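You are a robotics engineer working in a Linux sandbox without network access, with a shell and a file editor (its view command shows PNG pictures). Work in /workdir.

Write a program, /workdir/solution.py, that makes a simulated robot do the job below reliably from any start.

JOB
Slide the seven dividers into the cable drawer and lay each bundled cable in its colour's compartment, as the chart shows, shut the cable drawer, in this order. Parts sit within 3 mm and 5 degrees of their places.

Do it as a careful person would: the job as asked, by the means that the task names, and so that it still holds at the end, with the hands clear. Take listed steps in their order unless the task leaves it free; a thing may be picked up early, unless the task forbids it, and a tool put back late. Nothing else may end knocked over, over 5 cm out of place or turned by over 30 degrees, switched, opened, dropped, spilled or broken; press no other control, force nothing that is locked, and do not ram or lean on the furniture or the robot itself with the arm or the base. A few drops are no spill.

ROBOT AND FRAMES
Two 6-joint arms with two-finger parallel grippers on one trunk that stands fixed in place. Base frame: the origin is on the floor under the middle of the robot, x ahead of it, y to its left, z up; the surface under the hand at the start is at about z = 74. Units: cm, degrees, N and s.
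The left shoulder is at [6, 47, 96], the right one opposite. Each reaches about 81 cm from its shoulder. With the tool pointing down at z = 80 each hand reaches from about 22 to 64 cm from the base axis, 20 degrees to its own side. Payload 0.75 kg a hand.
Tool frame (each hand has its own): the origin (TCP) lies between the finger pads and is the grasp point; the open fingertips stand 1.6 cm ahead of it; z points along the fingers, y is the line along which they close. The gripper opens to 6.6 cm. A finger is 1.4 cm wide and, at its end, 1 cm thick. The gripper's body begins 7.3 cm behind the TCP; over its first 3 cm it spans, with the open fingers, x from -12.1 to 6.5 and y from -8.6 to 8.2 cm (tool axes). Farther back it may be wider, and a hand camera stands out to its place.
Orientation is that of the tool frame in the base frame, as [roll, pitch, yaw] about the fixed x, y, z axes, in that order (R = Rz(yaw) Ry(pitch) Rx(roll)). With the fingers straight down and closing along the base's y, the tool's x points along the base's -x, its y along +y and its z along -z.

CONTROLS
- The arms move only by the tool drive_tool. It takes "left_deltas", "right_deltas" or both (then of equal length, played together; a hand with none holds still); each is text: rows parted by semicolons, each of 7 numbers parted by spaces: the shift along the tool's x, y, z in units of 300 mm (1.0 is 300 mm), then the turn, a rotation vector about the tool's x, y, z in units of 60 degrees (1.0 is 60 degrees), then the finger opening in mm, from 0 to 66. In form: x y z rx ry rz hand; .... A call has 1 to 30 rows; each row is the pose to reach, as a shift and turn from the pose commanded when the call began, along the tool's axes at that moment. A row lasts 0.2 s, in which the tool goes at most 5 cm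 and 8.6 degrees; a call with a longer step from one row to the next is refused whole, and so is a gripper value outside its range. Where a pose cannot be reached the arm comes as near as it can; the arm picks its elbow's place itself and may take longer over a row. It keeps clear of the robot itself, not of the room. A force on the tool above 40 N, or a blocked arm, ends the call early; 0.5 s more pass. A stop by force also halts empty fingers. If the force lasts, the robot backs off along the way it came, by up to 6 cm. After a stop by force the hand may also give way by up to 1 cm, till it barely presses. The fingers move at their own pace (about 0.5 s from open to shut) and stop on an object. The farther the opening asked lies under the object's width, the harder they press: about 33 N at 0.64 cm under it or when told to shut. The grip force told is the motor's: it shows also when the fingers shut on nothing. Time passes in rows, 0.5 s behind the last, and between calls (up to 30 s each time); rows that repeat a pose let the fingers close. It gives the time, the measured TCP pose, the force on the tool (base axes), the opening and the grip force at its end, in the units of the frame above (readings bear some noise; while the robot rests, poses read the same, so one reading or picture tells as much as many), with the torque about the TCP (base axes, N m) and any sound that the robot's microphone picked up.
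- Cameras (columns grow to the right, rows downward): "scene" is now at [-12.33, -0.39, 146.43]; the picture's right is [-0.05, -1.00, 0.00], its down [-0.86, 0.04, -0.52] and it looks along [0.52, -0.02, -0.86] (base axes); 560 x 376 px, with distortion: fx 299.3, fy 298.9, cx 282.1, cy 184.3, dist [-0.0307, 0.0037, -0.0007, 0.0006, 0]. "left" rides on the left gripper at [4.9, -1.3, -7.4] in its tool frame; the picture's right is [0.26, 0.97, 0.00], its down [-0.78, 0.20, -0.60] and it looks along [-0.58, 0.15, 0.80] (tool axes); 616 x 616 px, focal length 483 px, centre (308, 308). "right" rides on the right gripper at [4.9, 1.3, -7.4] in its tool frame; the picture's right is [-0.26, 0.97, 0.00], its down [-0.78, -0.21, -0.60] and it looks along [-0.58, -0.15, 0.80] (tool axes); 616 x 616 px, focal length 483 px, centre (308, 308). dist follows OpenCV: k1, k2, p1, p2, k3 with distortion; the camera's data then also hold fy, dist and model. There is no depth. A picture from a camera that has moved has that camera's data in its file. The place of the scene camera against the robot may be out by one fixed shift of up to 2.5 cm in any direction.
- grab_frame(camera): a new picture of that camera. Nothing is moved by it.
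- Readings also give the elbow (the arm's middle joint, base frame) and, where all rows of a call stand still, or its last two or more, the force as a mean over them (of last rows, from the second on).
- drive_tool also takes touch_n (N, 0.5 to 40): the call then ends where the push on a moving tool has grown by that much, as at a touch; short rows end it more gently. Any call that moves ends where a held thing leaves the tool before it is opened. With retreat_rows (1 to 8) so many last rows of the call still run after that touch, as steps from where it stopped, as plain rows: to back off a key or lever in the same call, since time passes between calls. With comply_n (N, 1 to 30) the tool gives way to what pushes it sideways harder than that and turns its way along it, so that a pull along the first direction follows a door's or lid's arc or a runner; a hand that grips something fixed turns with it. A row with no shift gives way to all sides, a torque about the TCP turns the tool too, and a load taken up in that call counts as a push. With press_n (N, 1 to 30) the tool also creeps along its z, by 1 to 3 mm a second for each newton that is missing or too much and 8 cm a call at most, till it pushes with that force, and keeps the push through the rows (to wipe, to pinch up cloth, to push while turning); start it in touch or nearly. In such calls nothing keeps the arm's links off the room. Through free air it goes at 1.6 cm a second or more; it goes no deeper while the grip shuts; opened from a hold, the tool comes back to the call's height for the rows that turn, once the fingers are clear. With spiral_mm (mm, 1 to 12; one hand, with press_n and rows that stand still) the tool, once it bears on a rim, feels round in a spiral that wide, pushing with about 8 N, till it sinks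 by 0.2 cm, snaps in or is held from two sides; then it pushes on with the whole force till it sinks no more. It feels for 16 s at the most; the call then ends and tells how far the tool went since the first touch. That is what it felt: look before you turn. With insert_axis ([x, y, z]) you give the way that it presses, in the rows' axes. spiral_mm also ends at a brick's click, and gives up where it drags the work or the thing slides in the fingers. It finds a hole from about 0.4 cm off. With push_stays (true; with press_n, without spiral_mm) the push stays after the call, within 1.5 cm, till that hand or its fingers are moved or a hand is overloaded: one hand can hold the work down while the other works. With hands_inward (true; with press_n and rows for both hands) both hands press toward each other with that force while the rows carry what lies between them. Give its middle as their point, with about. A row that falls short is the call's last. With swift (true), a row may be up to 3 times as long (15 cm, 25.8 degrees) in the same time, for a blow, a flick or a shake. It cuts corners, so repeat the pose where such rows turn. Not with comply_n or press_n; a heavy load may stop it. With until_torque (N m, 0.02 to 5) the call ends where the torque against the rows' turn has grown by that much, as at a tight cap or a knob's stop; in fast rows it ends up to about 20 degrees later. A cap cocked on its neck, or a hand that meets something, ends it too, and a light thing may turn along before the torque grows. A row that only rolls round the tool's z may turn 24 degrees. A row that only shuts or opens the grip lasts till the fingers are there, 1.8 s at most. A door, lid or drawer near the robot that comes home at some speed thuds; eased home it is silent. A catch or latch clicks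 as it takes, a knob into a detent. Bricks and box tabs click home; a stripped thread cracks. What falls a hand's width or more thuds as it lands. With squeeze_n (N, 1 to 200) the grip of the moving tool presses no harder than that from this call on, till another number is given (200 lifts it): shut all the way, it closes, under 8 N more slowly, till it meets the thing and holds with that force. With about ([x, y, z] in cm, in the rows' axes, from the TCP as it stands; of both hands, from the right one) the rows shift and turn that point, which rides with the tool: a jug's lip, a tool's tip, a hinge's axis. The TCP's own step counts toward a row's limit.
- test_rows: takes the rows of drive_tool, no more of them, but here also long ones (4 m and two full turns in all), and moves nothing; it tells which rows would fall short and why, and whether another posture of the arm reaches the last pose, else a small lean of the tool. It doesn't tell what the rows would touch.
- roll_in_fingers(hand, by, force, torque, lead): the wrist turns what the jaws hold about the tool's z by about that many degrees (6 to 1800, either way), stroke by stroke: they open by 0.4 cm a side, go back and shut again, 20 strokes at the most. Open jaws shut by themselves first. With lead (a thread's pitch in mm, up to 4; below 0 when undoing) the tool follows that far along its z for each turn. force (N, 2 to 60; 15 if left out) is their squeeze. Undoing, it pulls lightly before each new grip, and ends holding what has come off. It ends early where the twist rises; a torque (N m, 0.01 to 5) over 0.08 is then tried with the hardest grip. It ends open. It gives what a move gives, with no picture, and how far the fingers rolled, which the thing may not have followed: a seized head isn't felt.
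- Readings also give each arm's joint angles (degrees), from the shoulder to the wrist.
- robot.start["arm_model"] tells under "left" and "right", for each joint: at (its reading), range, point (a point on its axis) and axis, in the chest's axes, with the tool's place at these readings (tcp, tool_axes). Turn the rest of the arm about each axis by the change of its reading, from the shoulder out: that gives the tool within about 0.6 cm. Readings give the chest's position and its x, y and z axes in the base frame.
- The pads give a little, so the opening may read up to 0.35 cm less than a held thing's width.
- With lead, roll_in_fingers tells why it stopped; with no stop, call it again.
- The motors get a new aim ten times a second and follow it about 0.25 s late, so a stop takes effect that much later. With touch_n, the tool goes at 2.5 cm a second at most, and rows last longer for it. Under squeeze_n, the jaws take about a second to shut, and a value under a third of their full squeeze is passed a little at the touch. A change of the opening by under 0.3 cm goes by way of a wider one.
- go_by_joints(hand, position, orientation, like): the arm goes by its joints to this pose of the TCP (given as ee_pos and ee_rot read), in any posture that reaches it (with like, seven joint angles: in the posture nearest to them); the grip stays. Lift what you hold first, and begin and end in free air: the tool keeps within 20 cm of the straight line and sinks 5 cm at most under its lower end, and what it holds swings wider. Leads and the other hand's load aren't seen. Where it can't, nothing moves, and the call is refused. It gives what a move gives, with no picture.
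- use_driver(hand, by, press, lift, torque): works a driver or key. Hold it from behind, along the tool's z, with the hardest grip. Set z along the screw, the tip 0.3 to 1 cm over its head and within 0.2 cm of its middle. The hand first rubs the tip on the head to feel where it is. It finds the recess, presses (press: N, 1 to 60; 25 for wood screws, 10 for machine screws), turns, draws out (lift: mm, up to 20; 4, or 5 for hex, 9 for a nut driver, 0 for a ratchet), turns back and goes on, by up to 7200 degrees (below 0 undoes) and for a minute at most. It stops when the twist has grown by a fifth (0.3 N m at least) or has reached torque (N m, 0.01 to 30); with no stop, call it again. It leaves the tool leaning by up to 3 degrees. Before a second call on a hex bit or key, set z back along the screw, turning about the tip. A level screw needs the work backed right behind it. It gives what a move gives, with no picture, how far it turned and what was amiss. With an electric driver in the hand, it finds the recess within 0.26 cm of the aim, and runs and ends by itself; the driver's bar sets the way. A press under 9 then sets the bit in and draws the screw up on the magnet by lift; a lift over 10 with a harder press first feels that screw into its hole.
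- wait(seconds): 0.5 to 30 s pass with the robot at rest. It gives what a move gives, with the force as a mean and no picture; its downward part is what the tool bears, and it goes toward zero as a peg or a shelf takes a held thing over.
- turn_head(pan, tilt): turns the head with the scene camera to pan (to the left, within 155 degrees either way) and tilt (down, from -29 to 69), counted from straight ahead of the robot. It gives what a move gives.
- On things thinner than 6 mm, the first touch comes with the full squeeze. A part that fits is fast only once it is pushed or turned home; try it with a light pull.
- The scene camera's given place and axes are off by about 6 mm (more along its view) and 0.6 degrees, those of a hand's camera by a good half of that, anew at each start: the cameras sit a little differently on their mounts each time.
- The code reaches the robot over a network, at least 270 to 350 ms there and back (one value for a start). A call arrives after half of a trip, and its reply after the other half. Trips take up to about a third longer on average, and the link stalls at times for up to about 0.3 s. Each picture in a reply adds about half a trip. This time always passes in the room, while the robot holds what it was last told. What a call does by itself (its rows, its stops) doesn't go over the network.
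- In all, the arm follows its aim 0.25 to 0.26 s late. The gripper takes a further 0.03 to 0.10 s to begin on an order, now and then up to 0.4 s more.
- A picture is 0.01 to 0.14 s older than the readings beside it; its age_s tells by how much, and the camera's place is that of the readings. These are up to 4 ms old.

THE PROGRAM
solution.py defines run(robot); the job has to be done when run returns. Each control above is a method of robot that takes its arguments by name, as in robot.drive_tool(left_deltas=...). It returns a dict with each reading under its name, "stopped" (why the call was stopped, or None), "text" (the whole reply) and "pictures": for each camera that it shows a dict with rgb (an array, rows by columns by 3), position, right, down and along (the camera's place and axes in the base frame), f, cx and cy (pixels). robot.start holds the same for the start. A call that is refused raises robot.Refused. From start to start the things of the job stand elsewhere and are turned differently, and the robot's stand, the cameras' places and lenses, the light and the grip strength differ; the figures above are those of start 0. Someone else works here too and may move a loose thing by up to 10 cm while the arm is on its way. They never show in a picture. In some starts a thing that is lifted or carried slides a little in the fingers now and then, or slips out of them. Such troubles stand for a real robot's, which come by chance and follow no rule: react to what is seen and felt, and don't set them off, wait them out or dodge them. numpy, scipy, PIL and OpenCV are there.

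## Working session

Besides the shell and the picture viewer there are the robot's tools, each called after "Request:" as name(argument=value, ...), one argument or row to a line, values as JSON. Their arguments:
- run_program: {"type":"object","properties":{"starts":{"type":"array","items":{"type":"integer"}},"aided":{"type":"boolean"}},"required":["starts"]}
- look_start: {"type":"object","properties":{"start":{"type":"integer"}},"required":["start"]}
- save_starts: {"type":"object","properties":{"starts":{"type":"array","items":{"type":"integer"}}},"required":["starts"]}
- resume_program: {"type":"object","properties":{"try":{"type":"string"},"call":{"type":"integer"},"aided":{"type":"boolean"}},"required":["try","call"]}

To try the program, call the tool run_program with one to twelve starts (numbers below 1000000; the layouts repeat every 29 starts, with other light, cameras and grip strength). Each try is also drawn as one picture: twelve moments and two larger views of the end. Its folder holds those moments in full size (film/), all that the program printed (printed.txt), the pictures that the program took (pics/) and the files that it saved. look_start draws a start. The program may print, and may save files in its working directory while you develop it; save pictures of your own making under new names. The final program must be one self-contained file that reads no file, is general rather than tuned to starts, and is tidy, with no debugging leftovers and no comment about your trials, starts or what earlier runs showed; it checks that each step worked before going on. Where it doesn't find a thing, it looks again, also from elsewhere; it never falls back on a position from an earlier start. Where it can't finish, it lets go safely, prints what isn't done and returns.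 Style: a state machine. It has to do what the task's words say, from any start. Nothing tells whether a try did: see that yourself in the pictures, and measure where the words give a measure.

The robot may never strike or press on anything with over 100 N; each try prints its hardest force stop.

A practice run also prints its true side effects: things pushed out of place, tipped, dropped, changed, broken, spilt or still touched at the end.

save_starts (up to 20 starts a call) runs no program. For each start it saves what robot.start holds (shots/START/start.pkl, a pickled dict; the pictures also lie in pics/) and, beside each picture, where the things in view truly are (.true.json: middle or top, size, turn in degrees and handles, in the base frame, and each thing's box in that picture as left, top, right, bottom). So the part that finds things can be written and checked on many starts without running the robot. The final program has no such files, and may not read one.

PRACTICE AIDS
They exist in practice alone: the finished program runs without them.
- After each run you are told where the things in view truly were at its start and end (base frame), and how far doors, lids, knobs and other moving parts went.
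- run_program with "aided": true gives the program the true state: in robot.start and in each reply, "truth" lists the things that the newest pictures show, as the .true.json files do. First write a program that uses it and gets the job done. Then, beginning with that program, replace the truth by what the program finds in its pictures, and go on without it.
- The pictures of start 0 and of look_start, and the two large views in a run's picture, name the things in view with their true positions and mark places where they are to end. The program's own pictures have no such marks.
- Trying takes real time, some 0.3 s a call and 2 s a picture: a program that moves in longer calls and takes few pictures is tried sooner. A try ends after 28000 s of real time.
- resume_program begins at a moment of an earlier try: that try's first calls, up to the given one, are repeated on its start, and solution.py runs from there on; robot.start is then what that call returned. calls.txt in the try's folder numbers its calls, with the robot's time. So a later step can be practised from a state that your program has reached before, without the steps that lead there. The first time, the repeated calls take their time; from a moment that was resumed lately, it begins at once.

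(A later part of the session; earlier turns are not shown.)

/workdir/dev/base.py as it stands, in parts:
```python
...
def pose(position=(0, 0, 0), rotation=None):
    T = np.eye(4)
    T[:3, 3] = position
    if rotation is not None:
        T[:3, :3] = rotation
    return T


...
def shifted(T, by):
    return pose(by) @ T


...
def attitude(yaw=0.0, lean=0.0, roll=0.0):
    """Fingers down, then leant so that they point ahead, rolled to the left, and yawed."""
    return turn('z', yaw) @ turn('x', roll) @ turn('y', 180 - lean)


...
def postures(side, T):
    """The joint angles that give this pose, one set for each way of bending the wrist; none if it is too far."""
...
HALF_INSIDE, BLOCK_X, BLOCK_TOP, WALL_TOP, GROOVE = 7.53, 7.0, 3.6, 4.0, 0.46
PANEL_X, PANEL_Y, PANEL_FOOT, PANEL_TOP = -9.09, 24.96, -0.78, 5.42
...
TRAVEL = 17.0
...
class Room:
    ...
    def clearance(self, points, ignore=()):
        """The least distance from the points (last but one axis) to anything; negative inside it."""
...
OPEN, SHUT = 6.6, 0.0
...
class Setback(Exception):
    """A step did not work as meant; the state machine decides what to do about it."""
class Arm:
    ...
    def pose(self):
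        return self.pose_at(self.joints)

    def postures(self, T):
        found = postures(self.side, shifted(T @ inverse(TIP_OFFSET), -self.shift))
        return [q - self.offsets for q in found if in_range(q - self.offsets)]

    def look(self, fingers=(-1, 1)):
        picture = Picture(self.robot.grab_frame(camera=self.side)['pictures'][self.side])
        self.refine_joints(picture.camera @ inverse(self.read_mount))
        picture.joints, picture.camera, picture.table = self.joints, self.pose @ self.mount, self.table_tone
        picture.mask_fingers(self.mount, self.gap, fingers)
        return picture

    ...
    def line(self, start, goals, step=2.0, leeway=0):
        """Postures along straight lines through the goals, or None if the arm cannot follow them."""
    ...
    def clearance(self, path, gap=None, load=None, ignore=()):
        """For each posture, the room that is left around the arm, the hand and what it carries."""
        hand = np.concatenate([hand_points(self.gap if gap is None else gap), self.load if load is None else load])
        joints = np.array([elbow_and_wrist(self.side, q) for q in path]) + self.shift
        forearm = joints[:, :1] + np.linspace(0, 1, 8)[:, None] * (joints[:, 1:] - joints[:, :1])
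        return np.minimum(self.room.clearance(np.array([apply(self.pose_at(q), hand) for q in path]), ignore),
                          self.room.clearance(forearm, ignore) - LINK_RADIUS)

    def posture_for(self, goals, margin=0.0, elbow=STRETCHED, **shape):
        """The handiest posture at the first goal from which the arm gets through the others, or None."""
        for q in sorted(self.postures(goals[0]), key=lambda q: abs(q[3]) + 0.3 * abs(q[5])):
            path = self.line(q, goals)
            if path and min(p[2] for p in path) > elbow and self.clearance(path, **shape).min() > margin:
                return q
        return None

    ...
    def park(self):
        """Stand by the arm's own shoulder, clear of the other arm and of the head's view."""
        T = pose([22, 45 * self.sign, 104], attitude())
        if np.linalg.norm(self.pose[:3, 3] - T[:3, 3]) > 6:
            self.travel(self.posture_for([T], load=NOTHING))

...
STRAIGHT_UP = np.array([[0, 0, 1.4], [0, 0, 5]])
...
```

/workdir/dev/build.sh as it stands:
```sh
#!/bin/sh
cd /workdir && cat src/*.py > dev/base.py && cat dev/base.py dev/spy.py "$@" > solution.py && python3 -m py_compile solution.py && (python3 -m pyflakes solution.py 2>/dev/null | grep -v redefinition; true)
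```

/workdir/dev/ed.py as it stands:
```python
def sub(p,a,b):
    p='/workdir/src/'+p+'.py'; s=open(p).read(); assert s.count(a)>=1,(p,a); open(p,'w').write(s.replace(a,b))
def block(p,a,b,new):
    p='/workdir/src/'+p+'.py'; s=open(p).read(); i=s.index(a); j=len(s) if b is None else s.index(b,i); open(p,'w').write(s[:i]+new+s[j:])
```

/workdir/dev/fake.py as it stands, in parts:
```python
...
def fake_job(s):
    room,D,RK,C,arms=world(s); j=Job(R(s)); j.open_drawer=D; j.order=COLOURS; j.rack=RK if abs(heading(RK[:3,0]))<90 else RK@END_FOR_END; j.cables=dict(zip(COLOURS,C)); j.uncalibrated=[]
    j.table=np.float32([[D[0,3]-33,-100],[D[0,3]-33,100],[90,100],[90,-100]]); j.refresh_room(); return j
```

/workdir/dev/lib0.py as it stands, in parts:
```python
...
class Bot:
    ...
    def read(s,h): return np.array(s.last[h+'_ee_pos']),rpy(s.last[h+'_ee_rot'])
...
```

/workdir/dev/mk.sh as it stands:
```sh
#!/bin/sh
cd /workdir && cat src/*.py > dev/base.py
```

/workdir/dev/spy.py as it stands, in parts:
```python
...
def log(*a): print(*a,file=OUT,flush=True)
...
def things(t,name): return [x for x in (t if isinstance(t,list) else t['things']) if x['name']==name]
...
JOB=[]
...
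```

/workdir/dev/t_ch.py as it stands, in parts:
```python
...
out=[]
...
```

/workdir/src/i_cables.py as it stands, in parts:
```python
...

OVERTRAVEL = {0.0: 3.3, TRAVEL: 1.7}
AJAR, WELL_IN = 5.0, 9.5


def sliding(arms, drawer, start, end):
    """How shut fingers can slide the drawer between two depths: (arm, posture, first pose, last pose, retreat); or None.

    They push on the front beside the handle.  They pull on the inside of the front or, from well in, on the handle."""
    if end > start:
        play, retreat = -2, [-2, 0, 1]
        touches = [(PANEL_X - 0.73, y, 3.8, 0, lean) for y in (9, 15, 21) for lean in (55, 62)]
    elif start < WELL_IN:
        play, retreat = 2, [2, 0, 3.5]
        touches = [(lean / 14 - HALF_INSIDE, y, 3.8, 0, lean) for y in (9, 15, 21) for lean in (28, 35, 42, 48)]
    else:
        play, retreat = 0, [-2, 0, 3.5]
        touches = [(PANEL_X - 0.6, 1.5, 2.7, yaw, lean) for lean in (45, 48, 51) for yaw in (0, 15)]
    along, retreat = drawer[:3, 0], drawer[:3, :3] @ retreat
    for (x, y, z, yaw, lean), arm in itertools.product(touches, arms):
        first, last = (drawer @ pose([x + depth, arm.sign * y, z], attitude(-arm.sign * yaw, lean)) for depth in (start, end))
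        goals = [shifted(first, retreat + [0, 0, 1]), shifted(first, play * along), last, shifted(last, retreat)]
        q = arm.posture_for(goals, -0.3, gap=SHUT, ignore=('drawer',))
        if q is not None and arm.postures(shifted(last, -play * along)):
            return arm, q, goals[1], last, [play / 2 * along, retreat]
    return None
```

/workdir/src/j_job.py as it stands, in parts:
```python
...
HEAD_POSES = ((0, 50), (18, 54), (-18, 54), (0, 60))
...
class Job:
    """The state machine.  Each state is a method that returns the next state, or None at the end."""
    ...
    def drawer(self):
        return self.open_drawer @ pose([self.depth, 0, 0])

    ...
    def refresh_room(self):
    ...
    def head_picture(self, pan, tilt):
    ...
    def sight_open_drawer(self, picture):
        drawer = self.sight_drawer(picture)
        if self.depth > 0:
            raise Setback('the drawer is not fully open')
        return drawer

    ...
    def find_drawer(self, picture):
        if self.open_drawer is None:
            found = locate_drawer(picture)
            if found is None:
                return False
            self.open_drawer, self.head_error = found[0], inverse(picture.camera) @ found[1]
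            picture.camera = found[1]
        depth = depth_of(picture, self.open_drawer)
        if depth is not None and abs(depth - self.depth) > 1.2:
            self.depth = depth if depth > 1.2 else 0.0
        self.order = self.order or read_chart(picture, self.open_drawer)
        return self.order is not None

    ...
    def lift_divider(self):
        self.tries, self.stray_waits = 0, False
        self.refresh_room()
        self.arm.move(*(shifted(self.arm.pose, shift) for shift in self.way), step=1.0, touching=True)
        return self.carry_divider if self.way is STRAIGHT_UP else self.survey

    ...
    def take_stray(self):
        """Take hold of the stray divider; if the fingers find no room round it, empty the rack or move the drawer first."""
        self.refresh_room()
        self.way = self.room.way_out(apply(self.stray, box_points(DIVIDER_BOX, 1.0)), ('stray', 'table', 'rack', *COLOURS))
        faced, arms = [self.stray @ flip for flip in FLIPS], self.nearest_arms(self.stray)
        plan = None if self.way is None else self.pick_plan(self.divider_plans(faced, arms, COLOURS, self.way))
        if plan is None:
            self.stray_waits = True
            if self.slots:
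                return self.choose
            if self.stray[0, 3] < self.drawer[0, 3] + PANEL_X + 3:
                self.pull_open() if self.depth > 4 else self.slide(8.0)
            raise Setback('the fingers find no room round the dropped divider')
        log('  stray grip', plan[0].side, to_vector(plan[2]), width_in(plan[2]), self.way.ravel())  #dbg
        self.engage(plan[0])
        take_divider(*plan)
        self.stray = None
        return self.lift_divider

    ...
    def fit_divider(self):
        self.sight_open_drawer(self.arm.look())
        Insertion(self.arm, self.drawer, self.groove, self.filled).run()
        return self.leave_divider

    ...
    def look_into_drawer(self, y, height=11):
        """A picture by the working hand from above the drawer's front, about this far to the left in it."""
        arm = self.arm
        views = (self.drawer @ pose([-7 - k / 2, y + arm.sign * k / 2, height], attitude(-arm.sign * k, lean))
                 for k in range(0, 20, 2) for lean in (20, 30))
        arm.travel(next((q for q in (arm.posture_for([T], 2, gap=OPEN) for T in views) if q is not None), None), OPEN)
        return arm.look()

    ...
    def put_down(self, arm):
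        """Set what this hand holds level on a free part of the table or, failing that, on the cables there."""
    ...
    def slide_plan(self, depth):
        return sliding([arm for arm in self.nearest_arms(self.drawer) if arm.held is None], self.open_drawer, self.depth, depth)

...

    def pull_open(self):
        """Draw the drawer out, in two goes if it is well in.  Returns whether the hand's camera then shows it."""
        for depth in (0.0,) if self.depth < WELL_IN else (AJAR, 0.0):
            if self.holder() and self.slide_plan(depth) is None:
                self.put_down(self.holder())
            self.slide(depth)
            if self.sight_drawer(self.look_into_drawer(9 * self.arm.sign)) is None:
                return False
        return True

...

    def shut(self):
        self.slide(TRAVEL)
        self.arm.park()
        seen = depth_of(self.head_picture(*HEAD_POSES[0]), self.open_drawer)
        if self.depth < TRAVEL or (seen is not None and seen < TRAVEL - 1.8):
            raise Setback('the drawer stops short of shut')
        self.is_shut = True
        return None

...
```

```bash
cd /workdir && cat > dev/t_g.py <<'E'
import glob,re,numpy as np
np.set_printoptions(precision=2,suppress=True,linewidth=170)
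R=[]
for f in sorted(glob.glob('runs/03[5-9]*/log.txt')):
    L=open(f).read().split('\n')
    for i,l in enumerate(L):
        if l.startswith('lay_cable'):
            t=[]
            for m in L[i+1:i+8]:
                if m.startswith('  drop'): break
                if m.startswith('  track'): t.append([float(x) for x in re.findall(r'-?[\d.]+(?:e-?\d+)?',m)])
            if t: R.append((f,i,np.array(t)))
print(len(R), sum(len(t)==1 for _,_,t in R))
a=np.array([t[0] for _,_,t in R]); print('first: share',np.percentile(a[:,7],[0,1,3,10,50]),'count',np.percentile(a[:,6],[0,3,10,25,50,90]))
g=a[(a[:,6]>20)&(a[:,7]>.8)]; print(len(g),np.percentile(g[:,:3],[0,2,50,98,100],axis=0))
g=a[(a[:,6]>50)]; print(len(g),np.percentile(g[:,:3],[0,2,50,98,100],axis=0))
for f,i,t in R:
    if t[0,7]<0.8 or t[0,6]<=12: print(f,i,t[:,[0,1,2,6,7]].tolist())
E
python3 dev/t_g.py
```

```text
152 51
first: share [0.56 0.78 0.86 0.91 1.  ] count [ 8.   14.53 22.1  30.   40.5  72.9 ]
138 [[-0.3  -0.26 -0.15]
 [-0.21 -0.22 -0.11]
 [-0.01 -0.01  0.01]
 [ 0.19  0.16  0.11]
 [ 0.23  0.21  0.12]]
51 [[-0.3  -0.24 -0.1 ]
 [-0.19 -0.22 -0.09]
 [-0.04 -0.01  0.01]
 [ 0.13  0.17  0.1 ]
 [ 0.19  0.21  0.1 ]]
runs/038_start1071/log.txt 286 [[-0.19, -0.02, 0.04, 10.0, 0.91], [-0.04, 0.04, -0.06, 9.0, 1.0], [-4.24, -0.08, -0.05, 11.0, 0.19]]
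runs/038_start1089/log.txt 290 [[-0.11, -0.12, 0.06, 45.0, 0.76], [-0.11, -0.12, 0.06, 45.0, 0.76], [-0.11, -0.12, 0.06, 45.0, 0.76]]
runs/038_start131/log.txt 327 [[-0.13, -0.01, 0.07, 8.0, 1.0], [-2.72, 0.04, -0.07, 10.0, 0.23], [-5.35, -0.02, -0.13, 19.0, 0.23]]
runs/038_start131/log.txt 361 [[-0.09, -0.06, 0.03, 12.0, 1.0], [-2.68, -0.07, 0.03, 16.0, 0.3], [-5.52, 0.25, 0.09, 25.0, 0.28]]
runs/039_start1000/log.txt 412 [[-0.08, 0.03, -0.11, 14.0, 0.56], [-2.26, -0.1, -0.04, 17.0, 0.41], [-4.75, -0.31, 0.1, 22.0, 0.32]]
```

```bash
cd /workdir && ls runs | wc -l; grep -H "SETBACK" runs/0[23]*/log.txt | sed -E 's/ [0-9]+$//' | sed -E 's/(white|grey|black|blue|green|yellow|pink|red) cable/X cable/; s/(left|right)/S/' | awk -F: '{k=$2; r=$1; if(!(k SUBSEP r in s)){s[k,r]=1; c[k]++; sub("runs/","",r); sub("/log.txt","",r); last[k]=r}} END{for(k in c) print c[k],k,last[k]}' | sort -rn | head -40; grep -c "^reopen" runs/03*/log.txt | grep -v ":0"
```

```text
111
10 SETBACK hand_over neither hand gets a grip that suits a groove 025_start13
10 SETBACK fit_divider the divider does not enter its groove 026_start13
7 SETBACK fit_divider the divider cannot be made out in the fingers 020_start7
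6 SETBACK lift_divider the S hand lost what it held 030_start98
5 SETBACK hand_over the hands cannot meet 020_start7
4 SETBACK hand_over the S hand lost what it held 038_start1011
4 SETBACK hand_over the S arm cannot get there 031_start131
4     log('SETBACK', state.__name__, trouble, self.robot.n); save_state(self)  #dbg 026_start9
3 SETBACK take_stray the fingers missed the divider 025_start24
3 SETBACK survey not everything is in sight 039_start1035
3 SETBACK carry_divider the S hand lost what it held 039_start1031
2 SETBACK take_divider no divider is where it was expected 031_start138
2 SETBACK take_cable the fingers missed the cable 031_start130
2 SETBACK take_cable the S arm was held up on its way 031_start130
2 SETBACK reopen the drawer has not come fully open 025_start24
2 SETBACK put_aside what the hand held had to be put down again 030_start109
2 SETBACK give_up there is no room to put anything down 025_start0
2 SETBACK give_up the S hand lost what it held 039_start1031
2 SETBACK fit_divider the drawer is not fully open 039_start1031
2 SETBACK fit_divider the S arm was stopped 026_start24
2 SETBACK check_cable the X cable does not lie in its compartment 026_start13
1 SETBACK take_divider the rack is not where it was 038_start1094
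1 SETBACK take_cable the X cable is not where it was 031_start131
1 SETBACK take_cable the S hand lost what it held 021_start1
1 SETBACK take_cable the S arm cannot get there 026_start24
1 SETBACK survey the S hand lost what it held 025_start8
1 SETBACK reopen the drawer is out of reach 039_start1031
1 SETBACK reopen the drawer is not fully open 026_start9
1 SETBACK lay_cable the S arm was held up on its way 021_start5
1 SETBACK lay_cable the S arm cannot get there 026_start1
1 SETBACK hand_over no divider is where it was expected 025_start0
1 SETBACK fit_divider the S arm cannot get there 025_start0
1 SETBACK find_cable the X cable is nowhere to be seen 031_start131
1 SETBACK choose the rack is not where it was 024_start13
1 SETBACK choose the S arm cannot get there 024_start11
1 SETBACK choose no divider is where it was expected 024_start24
1 SETBACK carry_divider the S arm finds no free way 029_start9
runs/030_start87/log.txt:1
runs/030_start91/log.txt:1
runs/031_start121/log.txt:1
runs/031_start122/log.txt:1
runs/031_start123/log.txt:1
runs/031_start130/log.txt:1
runs/031_start132/log.txt:1
runs/031_start138/log.txt:1
runs/038_start1009/log.txt:1
runs/038_start1077/log.txt:1
runs/038_start1089/log.txt:1
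runs/039_start1023/log.txt:1
runs/039_start1031/log.txt:16
```

```bash
cd /workdir && python3 - <<'E'
import sys; sys.path.insert(0,'dev')
from ed import *
sub('j_job',"return self.carry_divider if self.way is STRAIGHT_UP else self.survey","return self.survey if self.depth > 0 else self.carry_divider")
sub('j_job',"""        self.sight_open_drawer(self.arm.look())
        Insertion""","""        if self.sight_open_drawer(self.arm.look()) is None and self.misses[self.colour] % 2 == 0:
            raise Setback('the drawer does not show where it was')
        Insertion""")
E
cat > dev/x_hook.py <<'E'
def true_depth(arm):
    JOB[0].robot.grab_frame(camera='scene'); d=things(arm.robot.truth or [],'cable drawer')
    return None if not d else round(d[0]['centre'][0]-arm.robot.D0[0],2)
_slide=Job.slide
def slide(self,depth):
    _slide(self,depth); log('TRUE after slide',depth,self.depth,true_depth(self.arm),self.arm.side)
Job.slide=slide
_choose=Job.choose
PLAN=[17,13,10.3]
def choose(self):
    self.refresh_room()
    if self.depth>0: return self.reopen
    if not PLAN: self.arm.park(); return None
    self.slide(PLAN.pop(0)); return self.survey
Job.choose=choose
MOST_SETBACKS=4
E
sh dev/build.sh dev/x_hook.py; grep -n "misses" src/j_job.py
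```

```text
28:        self.rounds, self.setbacks, self.misses, self.tries = 0, 0, collections.Counter(), 0
41:                self.misses[self.colour] += 1
212:        plans = list(itertools.islice(plans, 1 + self.misses[colour] // 2))
255:        if not self.misses and (seen is None or (score > 0.55 and np.linalg.norm((rack - self.rack)[:3, 3]) > 2.5)):
266:            if self.misses:
388:        if self.sight_open_drawer(self.arm.look()) is None and self.misses[self.colour] % 2 == 0:
420:                self.misses.clear()
484:            waiting = [colour for colour in self.order if colour in self.cables and (self.misses[colour] > 2) == troublesome]
508:            self.false_cables += [guess] if self.misses[colour] % 2 else []
```

Request:
run_program(
  starts=[3,8,0,4],
  aided=true,
)

```text
start 3: the program ran to its end; ended at 417 s after 144 calls; force stops 0; side effects: none; picture: runs/040_start3/film.png
truly, at the start (base frame, cm): divider middle [38.2, -16.9, 76.6], turned -81.0 degrees; divider middle [38.6, -19.9, 76.6], turned -81.0 degrees; divider middle [39.1, -23.0, 76.6], turned -81.0 degrees; divider middle [39.6, -26.1, 76.6], turned -81.0 degrees; divider middle [40.0, -29.1, 76.6], turned -81.0 degrees; divider middle [40.5, -32.2, 76.6], turned -81.0 degrees; divider middle [41.0, -35.3, 76.6], turned -81.0 degrees; bundled cable middle [40.1, 3.8, 75.1], turned -90.0 degrees; bundled cable middle [43.0, -10.2, 75.1], turned -2.0 degrees; bundled cable middle [40.2, 54.4, 75.1], turned -166.0 degrees; bundled cable middle [30.7, -5.8, 75.1], turned -84.0 degrees; bundled cable middle [46.2, 17.8, 75.1], turned 0.0 degrees; bundled cable middle [38.9, 40.3, 75.1], turned -14.0 degrees; bundled cable middle [33.8,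 16.6, 75.1], turned 176.0 degrees; bundled cable middle [43.3, 30.2, 75.1], turned -36.0 degrees; cable drawer middle [58.4, 8.5, 77.1], slid to 17.0 (shut 0.0, open 17.0)
truly, at the end (base frame, cm): divider middle [38.2, -16.9, 76.6], turned -81.0 degrees; divider middle [38.6, -19.9, 76.6], turned -81.0 degrees; divider middle [39.1, -23.0, 76.6], turned -81.0 degrees; divider middle [39.6, -26.1, 76.6], turned -81.0 degrees; divider middle [40.0, -29.1, 76.6], turned -81.0 degrees; divider middle [40.5, -32.2, 76.6], turned -81.0 degrees; divider middle [41.0, -35.3, 76.6], turned -81.0 degrees; bundled cable middle [40.1, 3.8, 75.1], turned -90.0 degrees; bundled cable middle [43.0, -10.2, 75.1], turned -2.0 degrees; bundled cable middle [40.2, 54.4, 75.1], turned -166.0 degrees; bundled cable middle [30.7, -5.8, 75.1], turned -84.0 degrees; bundled cable middle [46.2, 17.8, 75.1], turned 0.0 degrees; bundled cable middle [38.9, 40.3, 75.1], turned -14.0 degrees; bundled cable middle [33.8, 16.6, 75.1], turned 176.0 degrees; bundled cable middle [43.3, 30.2, 75.1], turned -36.0 degrees; cable drawer middle [58.4, 8.5, 77.1], slid to 17.0 (shut 0.0, open 17.0)
truly, parts that move: cable drawer slides from 0 (shut) to 170 (open) mm: 170 at the start, -0 to 170 on the way, 170 at the end
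reopen: the drawer does not show fully open
reopen: the drawer does not show fully open
Not done: the divider of groove 1, the divider of groove 2, the divider of groove 3, the divider of groove 4, the divider of groove 5, the divider of groove 6, the divider of groove 7, the white cable, the grey cable, the black cable, the blue cable, the green cable, the yellow cable, the pink cable, the red cable, shutting the drawer

start 8: the program ran to its end; ended at 460 s after 156 calls; force stops 1, the hardest at 47 N; side effects: none; picture: runs/040_start8/film.png
truly, at the start (base frame, cm): divider middle [36.3, -20.0, 76.6], turned -97.0 degrees; divider middle [36.0, -23.1, 76.6], turned -97.0 degrees; divider middle [35.6, -26.1, 76.6], turned -97.0 degrees; divider middle [35.2, -29.2, 76.6], turned -97.0 degrees; divider middle [34.8, -32.3, 76.6], turned -97.0 degrees; divider middle [34.5, -35.4, 76.6], turned -97.0 degrees; divider middle [34.1, -38.5, 76.6], turned -97.0 degrees; bundled cable middle [29.9, 13.0, 75.1], turned -131.0 degrees; bundled cable middle [32.0, -10.3, 75.1], turned 28.0 degrees; bundled cable middle [31.0, 49.3, 75.1], turned -6.0 degrees; bundled cable middle [34.0, 2.4, 75.1], turned -1.0 degrees; bundled cable middle [41.9, 15.5, 75.1], turned 137.0 degrees; bundled cable middle [32.6, 31.3, 75.1], turned -5.0 degrees; bundled cable middle [49.8, 38.3, 75.1], turned -113.0 degrees; bundled cable middle [39.4, 25.0, 75.1], turned -2.0 degrees; cable drawer middle [53.4, 3.5, 77.1], slid to 17.0 (shut 0.0, open 17.0)
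truly, at the end (base frame, cm): divider middle [36.3, -20.0, 76.6], turned -97.0 degrees; divider middle [36.0, -23.1, 76.6], turned -97.0 degrees; divider middle [35.6, -26.1, 76.6], turned -97.0 degrees; divider middle [35.2, -29.2, 76.6], turned -97.0 degrees; divider middle [34.8, -32.3, 76.6], turned -97.0 degrees; divider middle [34.5, -35.4, 76.6], turned -97.0 degrees; divider middle [34.1, -38.5, 76.6], turned -97.0 degrees; bundled cable middle [29.9, 13.0, 75.1], turned -131.0 degrees; bundled cable middle [32.0, -10.3, 75.1], turned 28.0 degrees; bundled cable middle [31.0, 49.3, 75.1], turned -6.0 degrees; bundled cable middle [34.0, 2.4, 75.1], turned -1.0 degrees; bundled cable middle [41.9, 15.5, 75.1], turned 137.0 degrees; bundled cable middle [32.6, 31.3, 75.1], turned -5.0 degrees; bundled cable middle [49.8, 38.3, 75.1], turned -113.0 degrees; bundled cable middle [39.4, 25.0, 75.1], turned -2.0 degrees; cable drawer middle [62.0, 3.5, 77.1], slid to 8.41 (shut 0.0, open 17.0)
truly, parts that move: cable drawer slides from 0 (shut) to 170 (open) mm: 170 at the start, -0 to 170 on the way, 84.1 at the end
reopen: the drawer does not show fully open
reopen: the drawer does not show fully open
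reopen: the drawer does not show fully open
reopen: the drawer does not show fully open
Not done: the divider of groove 1, the divider of groove 2, the divider of groove 3, the divider of groove 4, the divider of groove 5, the divider of groove 6, the divider of groove 7, the white cable, the grey cable, the black cable, the blue cable, the green cable, the yellow cable, the pink cable, the red cable, shutting the drawer

start 0: the program ran to its end; ended at 403 s after 139 calls; force stops 0; side effects: none; picture: runs/040_start0/film.png
truly, at the start (base frame, cm): divider middle [35.3, -31.3, 76.6], turned -68.0 degrees; divider middle [36.5, -34.1, 76.6], turned -68.0 degrees; divider middle [37.7, -37.0, 76.6], turned -68.0 degrees; divider middle [38.9, -39.9, 76.6], turned -68.0 degrees; divider middle [40.1, -42.7, 76.6], turned -68.0 degrees; divider middle [41.2, -45.6, 76.6], turned -68.0 degrees; divider middle [42.4, -48.4, 76.6], turned -68.0 degrees; bundled cable middle [43.8, -2.3, 75.1], turned 103.0 degrees; bundled cable middle [37.0, -24.3, 75.1], turned 7.0 degrees; bundled cable middle [33.8, 38.1, 75.1], turned -102.0 degrees; bundled cable middle [36.1, -15.2, 75.1], turned 168.0 degrees; bundled cable middle [36.0, 8.8, 75.1], turned -168.0 degrees; bundled cable middle [42.5, 22.7, 75.1], turned -152.0 degrees; bundled cable middle [29.9, -2.6, 75.1], turned -70.0 degrees; bundled cable middle [45.7, 41.1, 75.1], turned 167.0 degrees; cable drawer middle [53.4, -6.5, 77.1], slid to 17.0 (shut 0.0, open 17.0)
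truly, at the end (base frame, cm): divider middle [35.3, -31.3, 76.6], turned -68.0 degrees; divider middle [36.5, -34.1, 76.6], turned -68.0 degrees; divider middle [37.7, -37.0, 76.6], turned -68.0 degrees; divider middle [38.9, -39.9, 76.6], turned -68.0 degrees; divider middle [40.1, -42.7, 76.6], turned -68.0 degrees; divider middle [41.2, -45.6, 76.6], turned -68.0 degrees; divider middle [42.4, -48.4, 76.6], turned -68.0 degrees; bundled cable middle [43.8, -2.3, 75.1], turned 103.0 degrees; bundled cable middle [37.0, -24.3, 75.1], turned 7.0 degrees; bundled cable middle [33.8, 38.1, 75.1], turned -102.0 degrees; bundled cable middle [36.1, -15.2, 75.1], turned 168.0 degrees; bundled cable middle [36.0, 8.8, 75.1], turned -168.0 degrees; bundled cable middle [42.5, 22.7, 75.1], turned -152.0 degrees; bundled cable middle [29.9, -2.6, 75.1], turned -70.0 degrees; bundled cable middle [45.7, 41.1, 75.1], turned 167.0 degrees; cable drawer middle [53.4, -6.5, 77.1], slid to 17.0 (shut 0.0, open 17.0)
truly, parts that move: cable drawer slides from 0 (shut) to 170 (open) mm: 170 at the start, -0 to 170 on the way, 170 at the end
reopen: the drawer does not show fully open
Not done: the divider of groove 1, the divider of groove 2, the divider of groove 3, the divider of groove 4, the divider of groove 5, the divider of groove 6, the divider of groove 7, the white cable, the grey cable, the black cable, the blue cable, the green cable, the yellow cable, the pink cable, the red cable, shutting the drawer

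start 4: the program ran to its end; ended at 423 s after 149 calls; force stops 0; side effects: none; picture: runs/040_start4/film.png
truly, at the start (base frame, cm): divider middle [36.8, -29.1, 76.6], turned -83.0 degrees; divider middle [37.2, -32.2, 76.6], turned -83.0 degrees; divider middle [37.6, -35.2, 76.6], turned -83.0 degrees; divider middle [37.9, -38.3, 76.6], turned -83.0 degrees; divider middle [38.3, -41.4, 76.6], turned -83.0 degrees; divider middle [38.7, -44.5, 76.6], turned -83.0 degrees; divider middle [39.1, -47.5, 76.6], turned -83.0 degrees; bundled cable middle [44.4, -12.8, 75.1], turned 176.0 degrees; bundled cable middle [49.3, -25.7, 75.1], turned 94.0 degrees; bundled cable middle [45.3, 37.5, 75.1], turned -130.0 degrees; bundled cable middle [36.5, -21.9, 75.1], turned 172.0 degrees; bundled cable middle [38.4, 12.3, 75.1], turned 44.0 degrees; bundled cable middle [35.3, 24.1, 75.1], turned -1.0 degrees; bundled cable middle [38.8, -4.4, 75.1], turned -163.0 degrees; bundled cable middle [49.5, 7.6, 75.1], turned 91.0 degrees; cable drawer middle [58.4, -11.5, 77.1], slid to 17.0 (shut 0.0, open 17.0)
truly, at the end (base frame, cm): divider middle [36.8, -29.1, 76.6], turned -83.0 degrees; divider middle [37.2, -32.2, 76.6], turned -83.0 degrees; divider middle [37.6, -35.2, 76.6], turned -83.0 degrees; divider middle [37.9, -38.3, 76.6], turned -83.0 degrees; divider middle [38.3, -41.4, 76.6], turned -83.0 degrees; divider middle [38.7, -44.5, 76.6], turned -83.0 degrees; divider middle [39.1, -47.5, 76.6], turned -83.0 degrees; bundled cable middle [44.4, -12.8, 75.1], turned 176.0 degrees; bundled cable middle [49.3, -25.7, 75.1], turned 94.0 degrees; bundled cable middle [45.3, 37.5, 75.1], turned -130.0 degrees; bundled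 cable middle [36.5, -21.9, 75.1], turned 172.0 degrees; bundled cable middle [38.4, 12.3, 75.1], turned 44.0 degrees; bundled cable middle [35.3, 24.1, 75.1], turned -1.0 degrees; bundled cable middle [38.8, -4.4, 75.1], turned -163.0 degrees; bundled cable middle [49.5, 7.6, 75.1], turned 91.0 degrees; cable drawer middle [58.4, -11.5, 77.1], slid to 17.0 (shut 0.0, open 17.0)
truly, parts that move: cable drawer slides from 0 (shut) to 170 (open) mm: 170 at the start, -0 to 170 on the way, 170 at the end
reopen: the drawer does not show fully open
reopen: the drawer does not show fully open
reopen: the drawer does not show fully open
Not done: the divider of groove 1, the divider of groove 2, the divider of groove 3, the divider of groove 4, the divider of groove 5, the divider of groove 6, the divider of groove 7, the white cable, the grey cable, the black cable, the blue cable, the green cable, the yellow cable, the pink cable, the red cable, shutting the drawer
```

```bash
cd /workdir && for s in 8 4 3; do echo == $s; grep -E "TRUE|at start|slid|SETBACK|!!|track|^  depth" runs/040_start$s/log.txt | sed -E 's/ +/ /g; s/\[ /[/g; s/ \]/]/g' | cut -c1-150 | head -48; done
```

```text
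== 8
 depth 0.09999999999999892 0.7603074772886093
 at start [-0.25 -0.13 0.08 -0.12 -0.46 -0.05] [0.21 -0.13 0.16] [-3.3 7.1 4.9]
 slid 17 short 0.09689982535361316 F [-22.7 12.6 7.8]
TRUE after slide 17 17 17.0 left
 depth 16.3 0.7495457721872817
 at start [0.22 -0.81 -0.38 0.52 -0.12 0.57] [-0.43 -0.81 0.11] [-13.4 14.1 5.2]
 slid 5.0 short 0.347438445583821 F [6.4 -8.7 -6.6]
TRUE after slide 5.0 5.0 9.9 left
 track [0.04 -0.01 -0. -0.22 -0.39 -0.1] 116 0.45
 track [0.04 -0.02 0. -0.22 -0.38 -0.1] 116 0.45
 track [4.56 0.19 -0.2 -0.06 0.47 -0.18] 134 0.46
SETBACK reopen the drawer does not show fully open 53
 depth 10.0 0.7879804332634521
 at start [0.23 -0.58 -0.48 0.33 -0.34 0.44] [-0.51 -0.58 0.18] [-8.8 10.6 4.4]
 slid 5.0 short 1.337096747703099 F [9.9 -11.2 -4.3]
TRUE after slide 5.0 6.337096747703099 8.5 left
 track [0.35 -0.27 0.25 -0.03 -0.15 0.03] 102 0.41
 track [-1.2 -0.02 -0.05 0.05 -0.14 -0.07] 102 0.41
 track [-1.23 -0.08 -0.04 0.16 -0.14 -0.] 99 0.4
SETBACK reopen the drawer does not show fully open 66
 depth 8.4 0.7897973445143257
 at start [-0.46 -0.23 -0.15 0.56 -0.29 -0.38] [0.24 -0.23 0.42] [-1.4 1.1 4.3]
 slid 0.0 short -1.9673182718784128 F [4.5 -2. 7.4]
TRUE after slide 0.0 0.0 0.0 left
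 track [-0.13 -0.03 0.02 0.18 0.09 0.07] 255 1.0
 at start [-0.2 -0.15 0.07 0.27 -0.33 -0.37] [0.18 -0.15 0.12] [0. -1.2 3.3]
 slid 13 short 0.7962788533747889 F [-11.7 6.6 6.]
TRUE after slide 13 12.203721146625211 12.3 left
 depth 12.3 0.7502445842068483
 at start [0.26 -0.62 -0.26 0.42 -0.03 0.18] [-0.37 -0.62 -0.] [-10.5 11.5 4.8]
 slid 5.0 short 1.36706231801188 F [11.2 -11.8 -3.7]
TRUE after slide 5.0 6.36706231801188 8.4 left
 track [0.33 0.1 -0.16 0.08 0.43 0.18] 111 0.43
 track [-1.16 0.01 -0.11 0.18 -0.12 -0.13] 111 0.45
 track [-1.17 0.01 -0.1 0.17 -0.11 -0.15] 111 0.45
SETBACK reopen the drawer does not show fully open 105
 depth 8.4 0.8348008385744233
 at start [-0.41 -0.13 -0.09 0.09 -0.3 -0.46] [0.25 -0.13 0.34] [-2.5 0.5 4.]
 slid 0.0 short -1.889045713216677 F [11.7 -8.8 -3.5]
TRUE after slide 0.0 0.0 0.0 left
 track [-0.13 -0.02 0.01 0.16 0.1 0.07] 251 1.0
 at start [-0.15 -0.07 0.1 0.04 -0.34 -0.27] [0.17 -0.07 0.06] [0. 1.2 3.9]
 slid 10.3 short 0.8783824474105911 F [-11.4 7.4 4.7]
TRUE after slide 10.3 9.42161755258941 9.5 left
 depth 9.5 0.7418588399720476
 !! 138 drive_tool stopped in row 7 (left hand): the force on the tool passed its limit at 47 N (the readings are from after the stop); the commanded 
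 at start [-2.54 -0.25 -2.17 -0.26 -1.14 -0.54] [0.08 -0.25 3.34] [-10.5 6.7 5.2]
 slid 0.0 short -2.6261288354738808 F [7.4 -8. -7.6]
== 4
 depth 0.09999999999999892 0.7976240391334732
 at start [-0.27 0.08 0.06 0.19 -0.32 -0.01] [0.21 0.08 0.19] [-4.5 -4.3 5.5]
 slid 17 short -0.08235879303107049 F [-24.1 -10.2 10.3]
TRUE after slide 17 17 17.0 right
 depth 16.2 0.8842767295597482
 at start [-0.05 0.76 -0.3 -0.38 -0.46 -0.53] [-0.17 0.76 0.24] [-16.3 -12.1 5.1]
 slid 5.0 short 1.0238580516017866 F [12.3 10.1 -2.7]
TRUE after slide 5.0 6.023858051601787 8.0 right
 track [-0.34 -0.17 -0.13 -0.11 0.01 -0.1] 135 0.51
 track [1.99 -0.01 0.05 -0.07 -0.26 0.06] 137 0.49
 track [1.99 -0.01 0.05 -0.07 -0.26 0.05] 137 0.49
SETBACK reopen the drawer does not show fully open 49
 depth 7.8 0.7449336128581413
 at start [0.15 0.29 0.07 0.13 0.33 -0.31] [-0.08 0.29 -0.14] [0.9 0.6 3.6]
 slid 0.0 short -1.6958853946231625 F [12.1 1.6 8.6]
TRUE after slide 0.0 0.0 0.0 right
 track [-0.04 -0.04 0.01 -0.19 -0.1 0.02] 252 1.0
 at start [-0.12 0.1 0.01 0.11 -0.33 -0.07] [0.07 0.1 0.09] [-3.7 -5.9 4.4]
 slid 13 short 0.42577725804722827 F [-13.4 -5.7 5.]
TRUE after slide 13 13 12.5 right
 depth 12.5 0.7530398322851152
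 at start [0.11 0.54 -0.32 -0.09 0.03 -0.11] [-0.3 0.54 0.15] [-11.6 -8.9 5.]
 slid 5.0 short 1.0975877312020943 F [11.9 8.4 -2.4]
TRUE after slide 5.0 6.097587731202094 8.0 right
 track [-0.01 -0.14 -0.06 -0.05 0.29 -0.1] 118 0.46
 track [1.94 -0.05 -0.09 -0.28 -0.11 -0.06] 153 0.54
 track [1.94 -0.05 -0.09 -0.28 -0.11 -0.06] 152 0.54
SETBACK reopen the drawer does not show fully open 88
 depth 7.8 0.7523410202655487
 at start [-0.16 0.13 0.03 -0.25 -0.13 0.23] [0.15 0.13 0.07] [3.1 2.2 2.9]
 slid 0.0 short -1.7837396409555448 F [8.5 1.6 7.6]
TRUE after slide 0.0 0.0 0.0 right
 track [-0.05 -0.04 -0.02 -0.18 -0.09 0.04] 258 1.0
 at start [0.07 -0.15 0.06 0.34 -0.15 -0.15] [0.01 -0.15 -0.09] [-5.5 -6.4 5.1]
 slid 10.3 short 0.5047918957360137 F [-12.7 -7.5 4.9]
TRUE after slide 10.3 9.795208104263986 9.8 right
 depth 9.700000000000001 0.760587002096436
 at start [0.14 0.39 -0.15 -0.17 0.12 -0.34] [-0.21 0.39 0.01] [-10. -7.9 5.9]
 slid 5.0 short 0.9422710032089079 F [12.7 9.4 -4.7]
TRUE after slide 5.0 5.942271003208908 7.5 right
 track [0.1 -0.13 -0.15 -0.27 0.39 -0.15] 137 0.53
 track [1.56 -0.01 0.11 0.04 -0.17 0.11] 134 0.49
 track [0.03 -0.11 -0.13 -0.25 0.18 -0.12] 134 0.52
SETBACK reopen the drawer does not show fully open 127
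 depth 7.3999999999999995 0.7442348008385743
 at start [-0.39 0.06 -0.16 -0.03 -0.2 0.56] [0.23 0.06 0.35] [2.3 0.8 4.2]
 slid 0.0 short -1.6530943227277366 F [15.8 4.5 2.3]
TRUE after slide 0.0 0.0 0.0 right
== 3
 depth -7.216449660063518e-16 0.830188679245283
 at start [-0.14 0.19 0.12 -0.39 -0.31 0.18] [0.18 0.19 0.05] [-4.2 6.5 4.8]
 slid 17 short -0.04992498931735744 F [-28. 14.6 10.9]
TRUE after slide 17 17 17.0 left
 depth 16.2 0.8181691125087351
 at start [-0.14 -0.43 -0.34 -0.19 0.18 0.41] [-0.26 -0.37 0.33] [-22.4 14.3 9.9]
 slid 5.0 short 1.126688874937608 F [12.1 -8.5 -4.6]
TRUE after slide 5.0 6.126688874937608 7.5 left
 track [0.04 -0.07 0.07 -0.13 -0.48 -0.09] 107 0.41
 track [1.41 -0.02 0.01 -0.03 0.1 0.08] 170 0.61
 track [1.41 -0.02 0.01 -0.03 0.1 0.08] 170 0.61
SETBACK reopen the drawer does not show fully open 51
 depth 7.6 0.7397624039133474
 at start [-0.49 -0.19 -0.22 -0.08 -0.5 -0.2] [0.27 -0.19 0.46] [2.6 -1.4 3.3]
 slid 0.0 short -1.6276633879542575 F [18.5 -10.2 -2.]
TRUE after slide 0.0 0.0 0.0 left
 track [-0.08 -0.05 0.03 0.04 0.15 0.08] 257 0.98
 at start [-0.05 0.19 -0.03 -0.34 -0.11 0.68] [0. 0.19 0.05] [-1.9 1.4 4.4]
 slid 13 short 0.2139038744225677 F [-13.4 8.2 5.9]
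TRUE after slide 13 13 12.7 left
 depth 12.700000000000001 0.7365478686233402
 at start [0.18 -0.23 -0.12 -0.12 -0.09 0.39] [-0.21 -0.23 -0.04] [-16.9 13.5 5.7]
 slid 5.0 short 1.2046140479792675 F [12.7 -9.3 -4.9]
TRUE after slide 5.0 6.204614047979268 7.4 left
 track [0. -0.05 0.06 -0.09 -0.67 -0.08] 122 0.47
 track [1.18 -0.01 0.09 -0.2 0.06 -0.03] 151 0.55
 track [1.18 -0.01 0.09 -0.21 0.06 -0.03] 152 0.55
SETBACK reopen the drawer does not show fully open 89
 depth 7.5 0.7508036338225017
 at start [-0.33 -0.11 -0.18 0.07 -0.31 -0.12] [0.17 -0.11 0.33] [-2.5 1. 4.]
 slid 0.0 short -1.6326867359010344 F [18.3 -10.2 -2.2]
TRUE after slide 0.0 0.0 0.0 left
 track [-0.08 -0.04 0.07 0. 0.12 0.03] 257 0.98
 at start [-0.02 0.22 0.05 -0.61 -0.31 0.24] [0.06 0.22 -0.01] [-4.3 6.6 5.2]
 slid 10.3 short 0.15680275985853429 F [-9.6 5.2 4.3]
TRUE after slide 10.3 10.3 10.1 left
 depth 10.100000000000001 0.7295597484276731
 at start [0.01 -0.13 -0.26 0.02 -0.14 0.56] [-0.19 -0.12 0.18] [-12.5 11. 4.9]
 slid 5.0 short 1.196051207539734 F [14.1 -11.2 -4.8]
TRUE after slide 5.0 6.196051207539734 7.5 left
 track [-0.01 -0.08 0.11 -0.13 -0.54 -0.12] 119 0.46
 track [1.34 -0.05 0.06 -0.04 0.1 0.12] 176 0.63
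 at start [-0.74 -0.13 -0.4 0.24 -0.61 -0.44] [0.37 -0.13 0.75] [2.3 -2.2 4.5]
 slid 0.0 short -1.658301266719234 F [15.9 -6.8 -1.2]
TRUE after slide 0.0 0.0 0.0 left
 track [-0.06 -0.04 0.05 0.03 0.13 0.06] 261 0.98
```

```bash
cd /workdir && python3 - <<'E'
import sys; sys.path.insert(0,'dev')
from ed import *
block('i_cables',"OVERTRAVEL =",None,'''OVERTRAVEL = {0.0: 3.3, TRAVEL: 1.7}
AJAR, WELL_IN = 2.5, 8.6


def slide_touches(pushing, depth):
    """The places and attitudes of shut fingers for sliding the drawer, at the start and at the end, in its frame.

    They push on the front beside the handle.  They pull on the inside of the front or, from well in, on the handle,
    behind which they stand up more as it comes out."""
    if pushing:
        return [[(PANEL_X - 0.73, y, 3.8, 0, lean)] * 2 for y in (9, 15, 21) for lean in (55, 62)]
    if depth < WELL_IN:
        return [[(lean / 14 - HALF_INSIDE, y, 3.8, 0, lean)] * 2 for y in (9, 15, 21) for lean in (28, 35, 42, 48)]
    return [[(PANEL_X - 0.6, 1.5, 2.7, yaw, lean), (PANEL_X - 0.6, 1.5, 1.8, yaw, lean - 20)]
            for lean in (42, 45, 48, 51) for yaw in (0, 15)]


def sliding(arms, drawer, start, end):
    """How the drawer can be slid between two depths: (arm, posture, first pose, last pose, shifts of retreat); or None."""
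    play, retreat = (-2, [-2, 0, 1]) if end > start else (2, [2, 0, 3.5]) if start < WELL_IN else (0, [-2, 0, 4.5])
    play, retreat = play * drawer[:3, 0], drawer[:3, :3] @ retreat
    for touches, arm in itertools.product(slide_touches(end > start, start), arms):
        first, last = (drawer @ pose([x + depth, arm.sign * y, z], attitude(-arm.sign * yaw, lean))
                       for depth, (x, y, z, yaw, lean) in zip((start, end), touches))
        goals = [shifted(first, retreat + [0, 0, 1]), shifted(first, play), last, shifted(last, retreat)]
        q = arm.posture_for(goals, -0.3, gap=SHUT, ignore=('drawer',))
        if q is not None and arm.postures(shifted(last, -play)):
            return arm, q, goals[1], last, [play / 2, retreat]
    return None
''')
block('j_job',"    def pull_open(self):","    def shut(self):",'''    def draw_out(self):
        """Pull the drawer open or, from well in, most of the way.  Frees a hand for it if need be."""
        depth = 0.0 if self.depth < WELL_IN else AJAR
        if self.holder() and self.slide_plan(depth) is None:
            self.put_down(self.holder())
        self.slide(depth)

    def reopen(self):
        holder = self.holder()
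        for _ in range(3):
            self.draw_out()
            if self.depth == 0:
                break
            self.arm.park()
            self.find_drawer(self.head_picture(*HEAD_POSES[0]))
            self.refresh_room()
        if self.depth > 0 or self.sight_open_drawer(self.look_into_drawer(9 * self.arm.sign)) is None:
            raise Setback('the drawer does not come fully open')
        return self.choose if self.holder() is holder else self.survey

''')
sub('j_job',"self.pull_open() if self.depth > 4 else self.slide(8.0)","self.draw_out() if self.depth > 4 else self.slide(8.0)")
sub('j_job',"if depth is not None and abs(depth - self.depth) > 1.2:","if depth is not None and max(depth, self.depth - depth) > 1.2:")
E
sed -i 's/^PLAN=.*/PLAN=[17,13,9.3,8.6]/' dev/x_hook.py; sh dev/build.sh dev/x_hook.py; sh dev/mk.sh; cat > dev/t_g.py <<'E'
import sys; sys.path.insert(0,'/workdir/dev')
from fake import *
for s in (0,1,3,4,8,11,20):
    j=fake_job(s); j.filled=list(range(7)); j.slots=[]; D=j.open_drawer; o=[]
    for d in (17,16.2,13,8.7,8.5,5,1):
        j.depth=d; j.refresh_room(); p=j.slide_plan(0 if d<WELL_IN else AJAR)
        o.append(None if p is None else f"{p[0].side[0]} lean {np.degrees(np.arccos(-p[2][2,2])):.0f} cl {p[0].clearance(p[0].line(p[1],[p[2]],.5),gap=0,ignore=('drawer','dividers')).min():.1f}")
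    print(s,*o,sep=' | ')
E
python3 dev/t_g.py
```

```text
0 | r lean 45 cl -0.2 | r lean 42 cl -0.2 | r lean 42 cl 3.0 | r lean 42 cl 4.2 | r lean 42 cl 0.3 | r lean 28 cl 1.3 | r lean 28 cl 5.3
1 | r lean 45 cl -0.2 | r lean 42 cl -0.2 | r lean 42 cl 3.0 | r lean 42 cl 4.2 | r lean 42 cl 0.3 | r lean 28 cl 1.3 | r lean 28 cl 5.3
3 | l lean 48 cl 0.3 | l lean 45 cl 0.6 | l lean 42 cl 3.0 | l lean 42 cl 4.2 | l lean 42 cl 0.3 | l lean 28 cl 1.3 | l lean 28 cl 5.3
4 | r lean 45 cl -0.2 | r lean 42 cl -0.2 | r lean 42 cl 3.0 | r lean 42 cl 4.2 | r lean 42 cl 0.3 | r lean 28 cl 1.3 | r lean 28 cl 5.3
8 | l lean 45 cl -0.2 | l lean 42 cl -0.2 | l lean 42 cl 3.0 | l lean 42 cl 4.2 | l lean 42 cl 0.3 | l lean 28 cl 1.3 | l lean 28 cl 5.3
11 | l lean 45 cl -0.2 | l lean 42 cl -0.2 | l lean 42 cl 3.0 | l lean 42 cl 4.2 | l lean 42 cl 0.3 | l lean 28 cl 1.3 | l lean 28 cl 5.3
20 | l lean 45 cl -0.2 | l lean 42 cl -0.2 | l lean 42 cl 3.0 | l lean 42 cl 4.2 | l lean 42 cl 0.3 | l lean 28 cl 1.3 | l lean 28 cl 5.3
```

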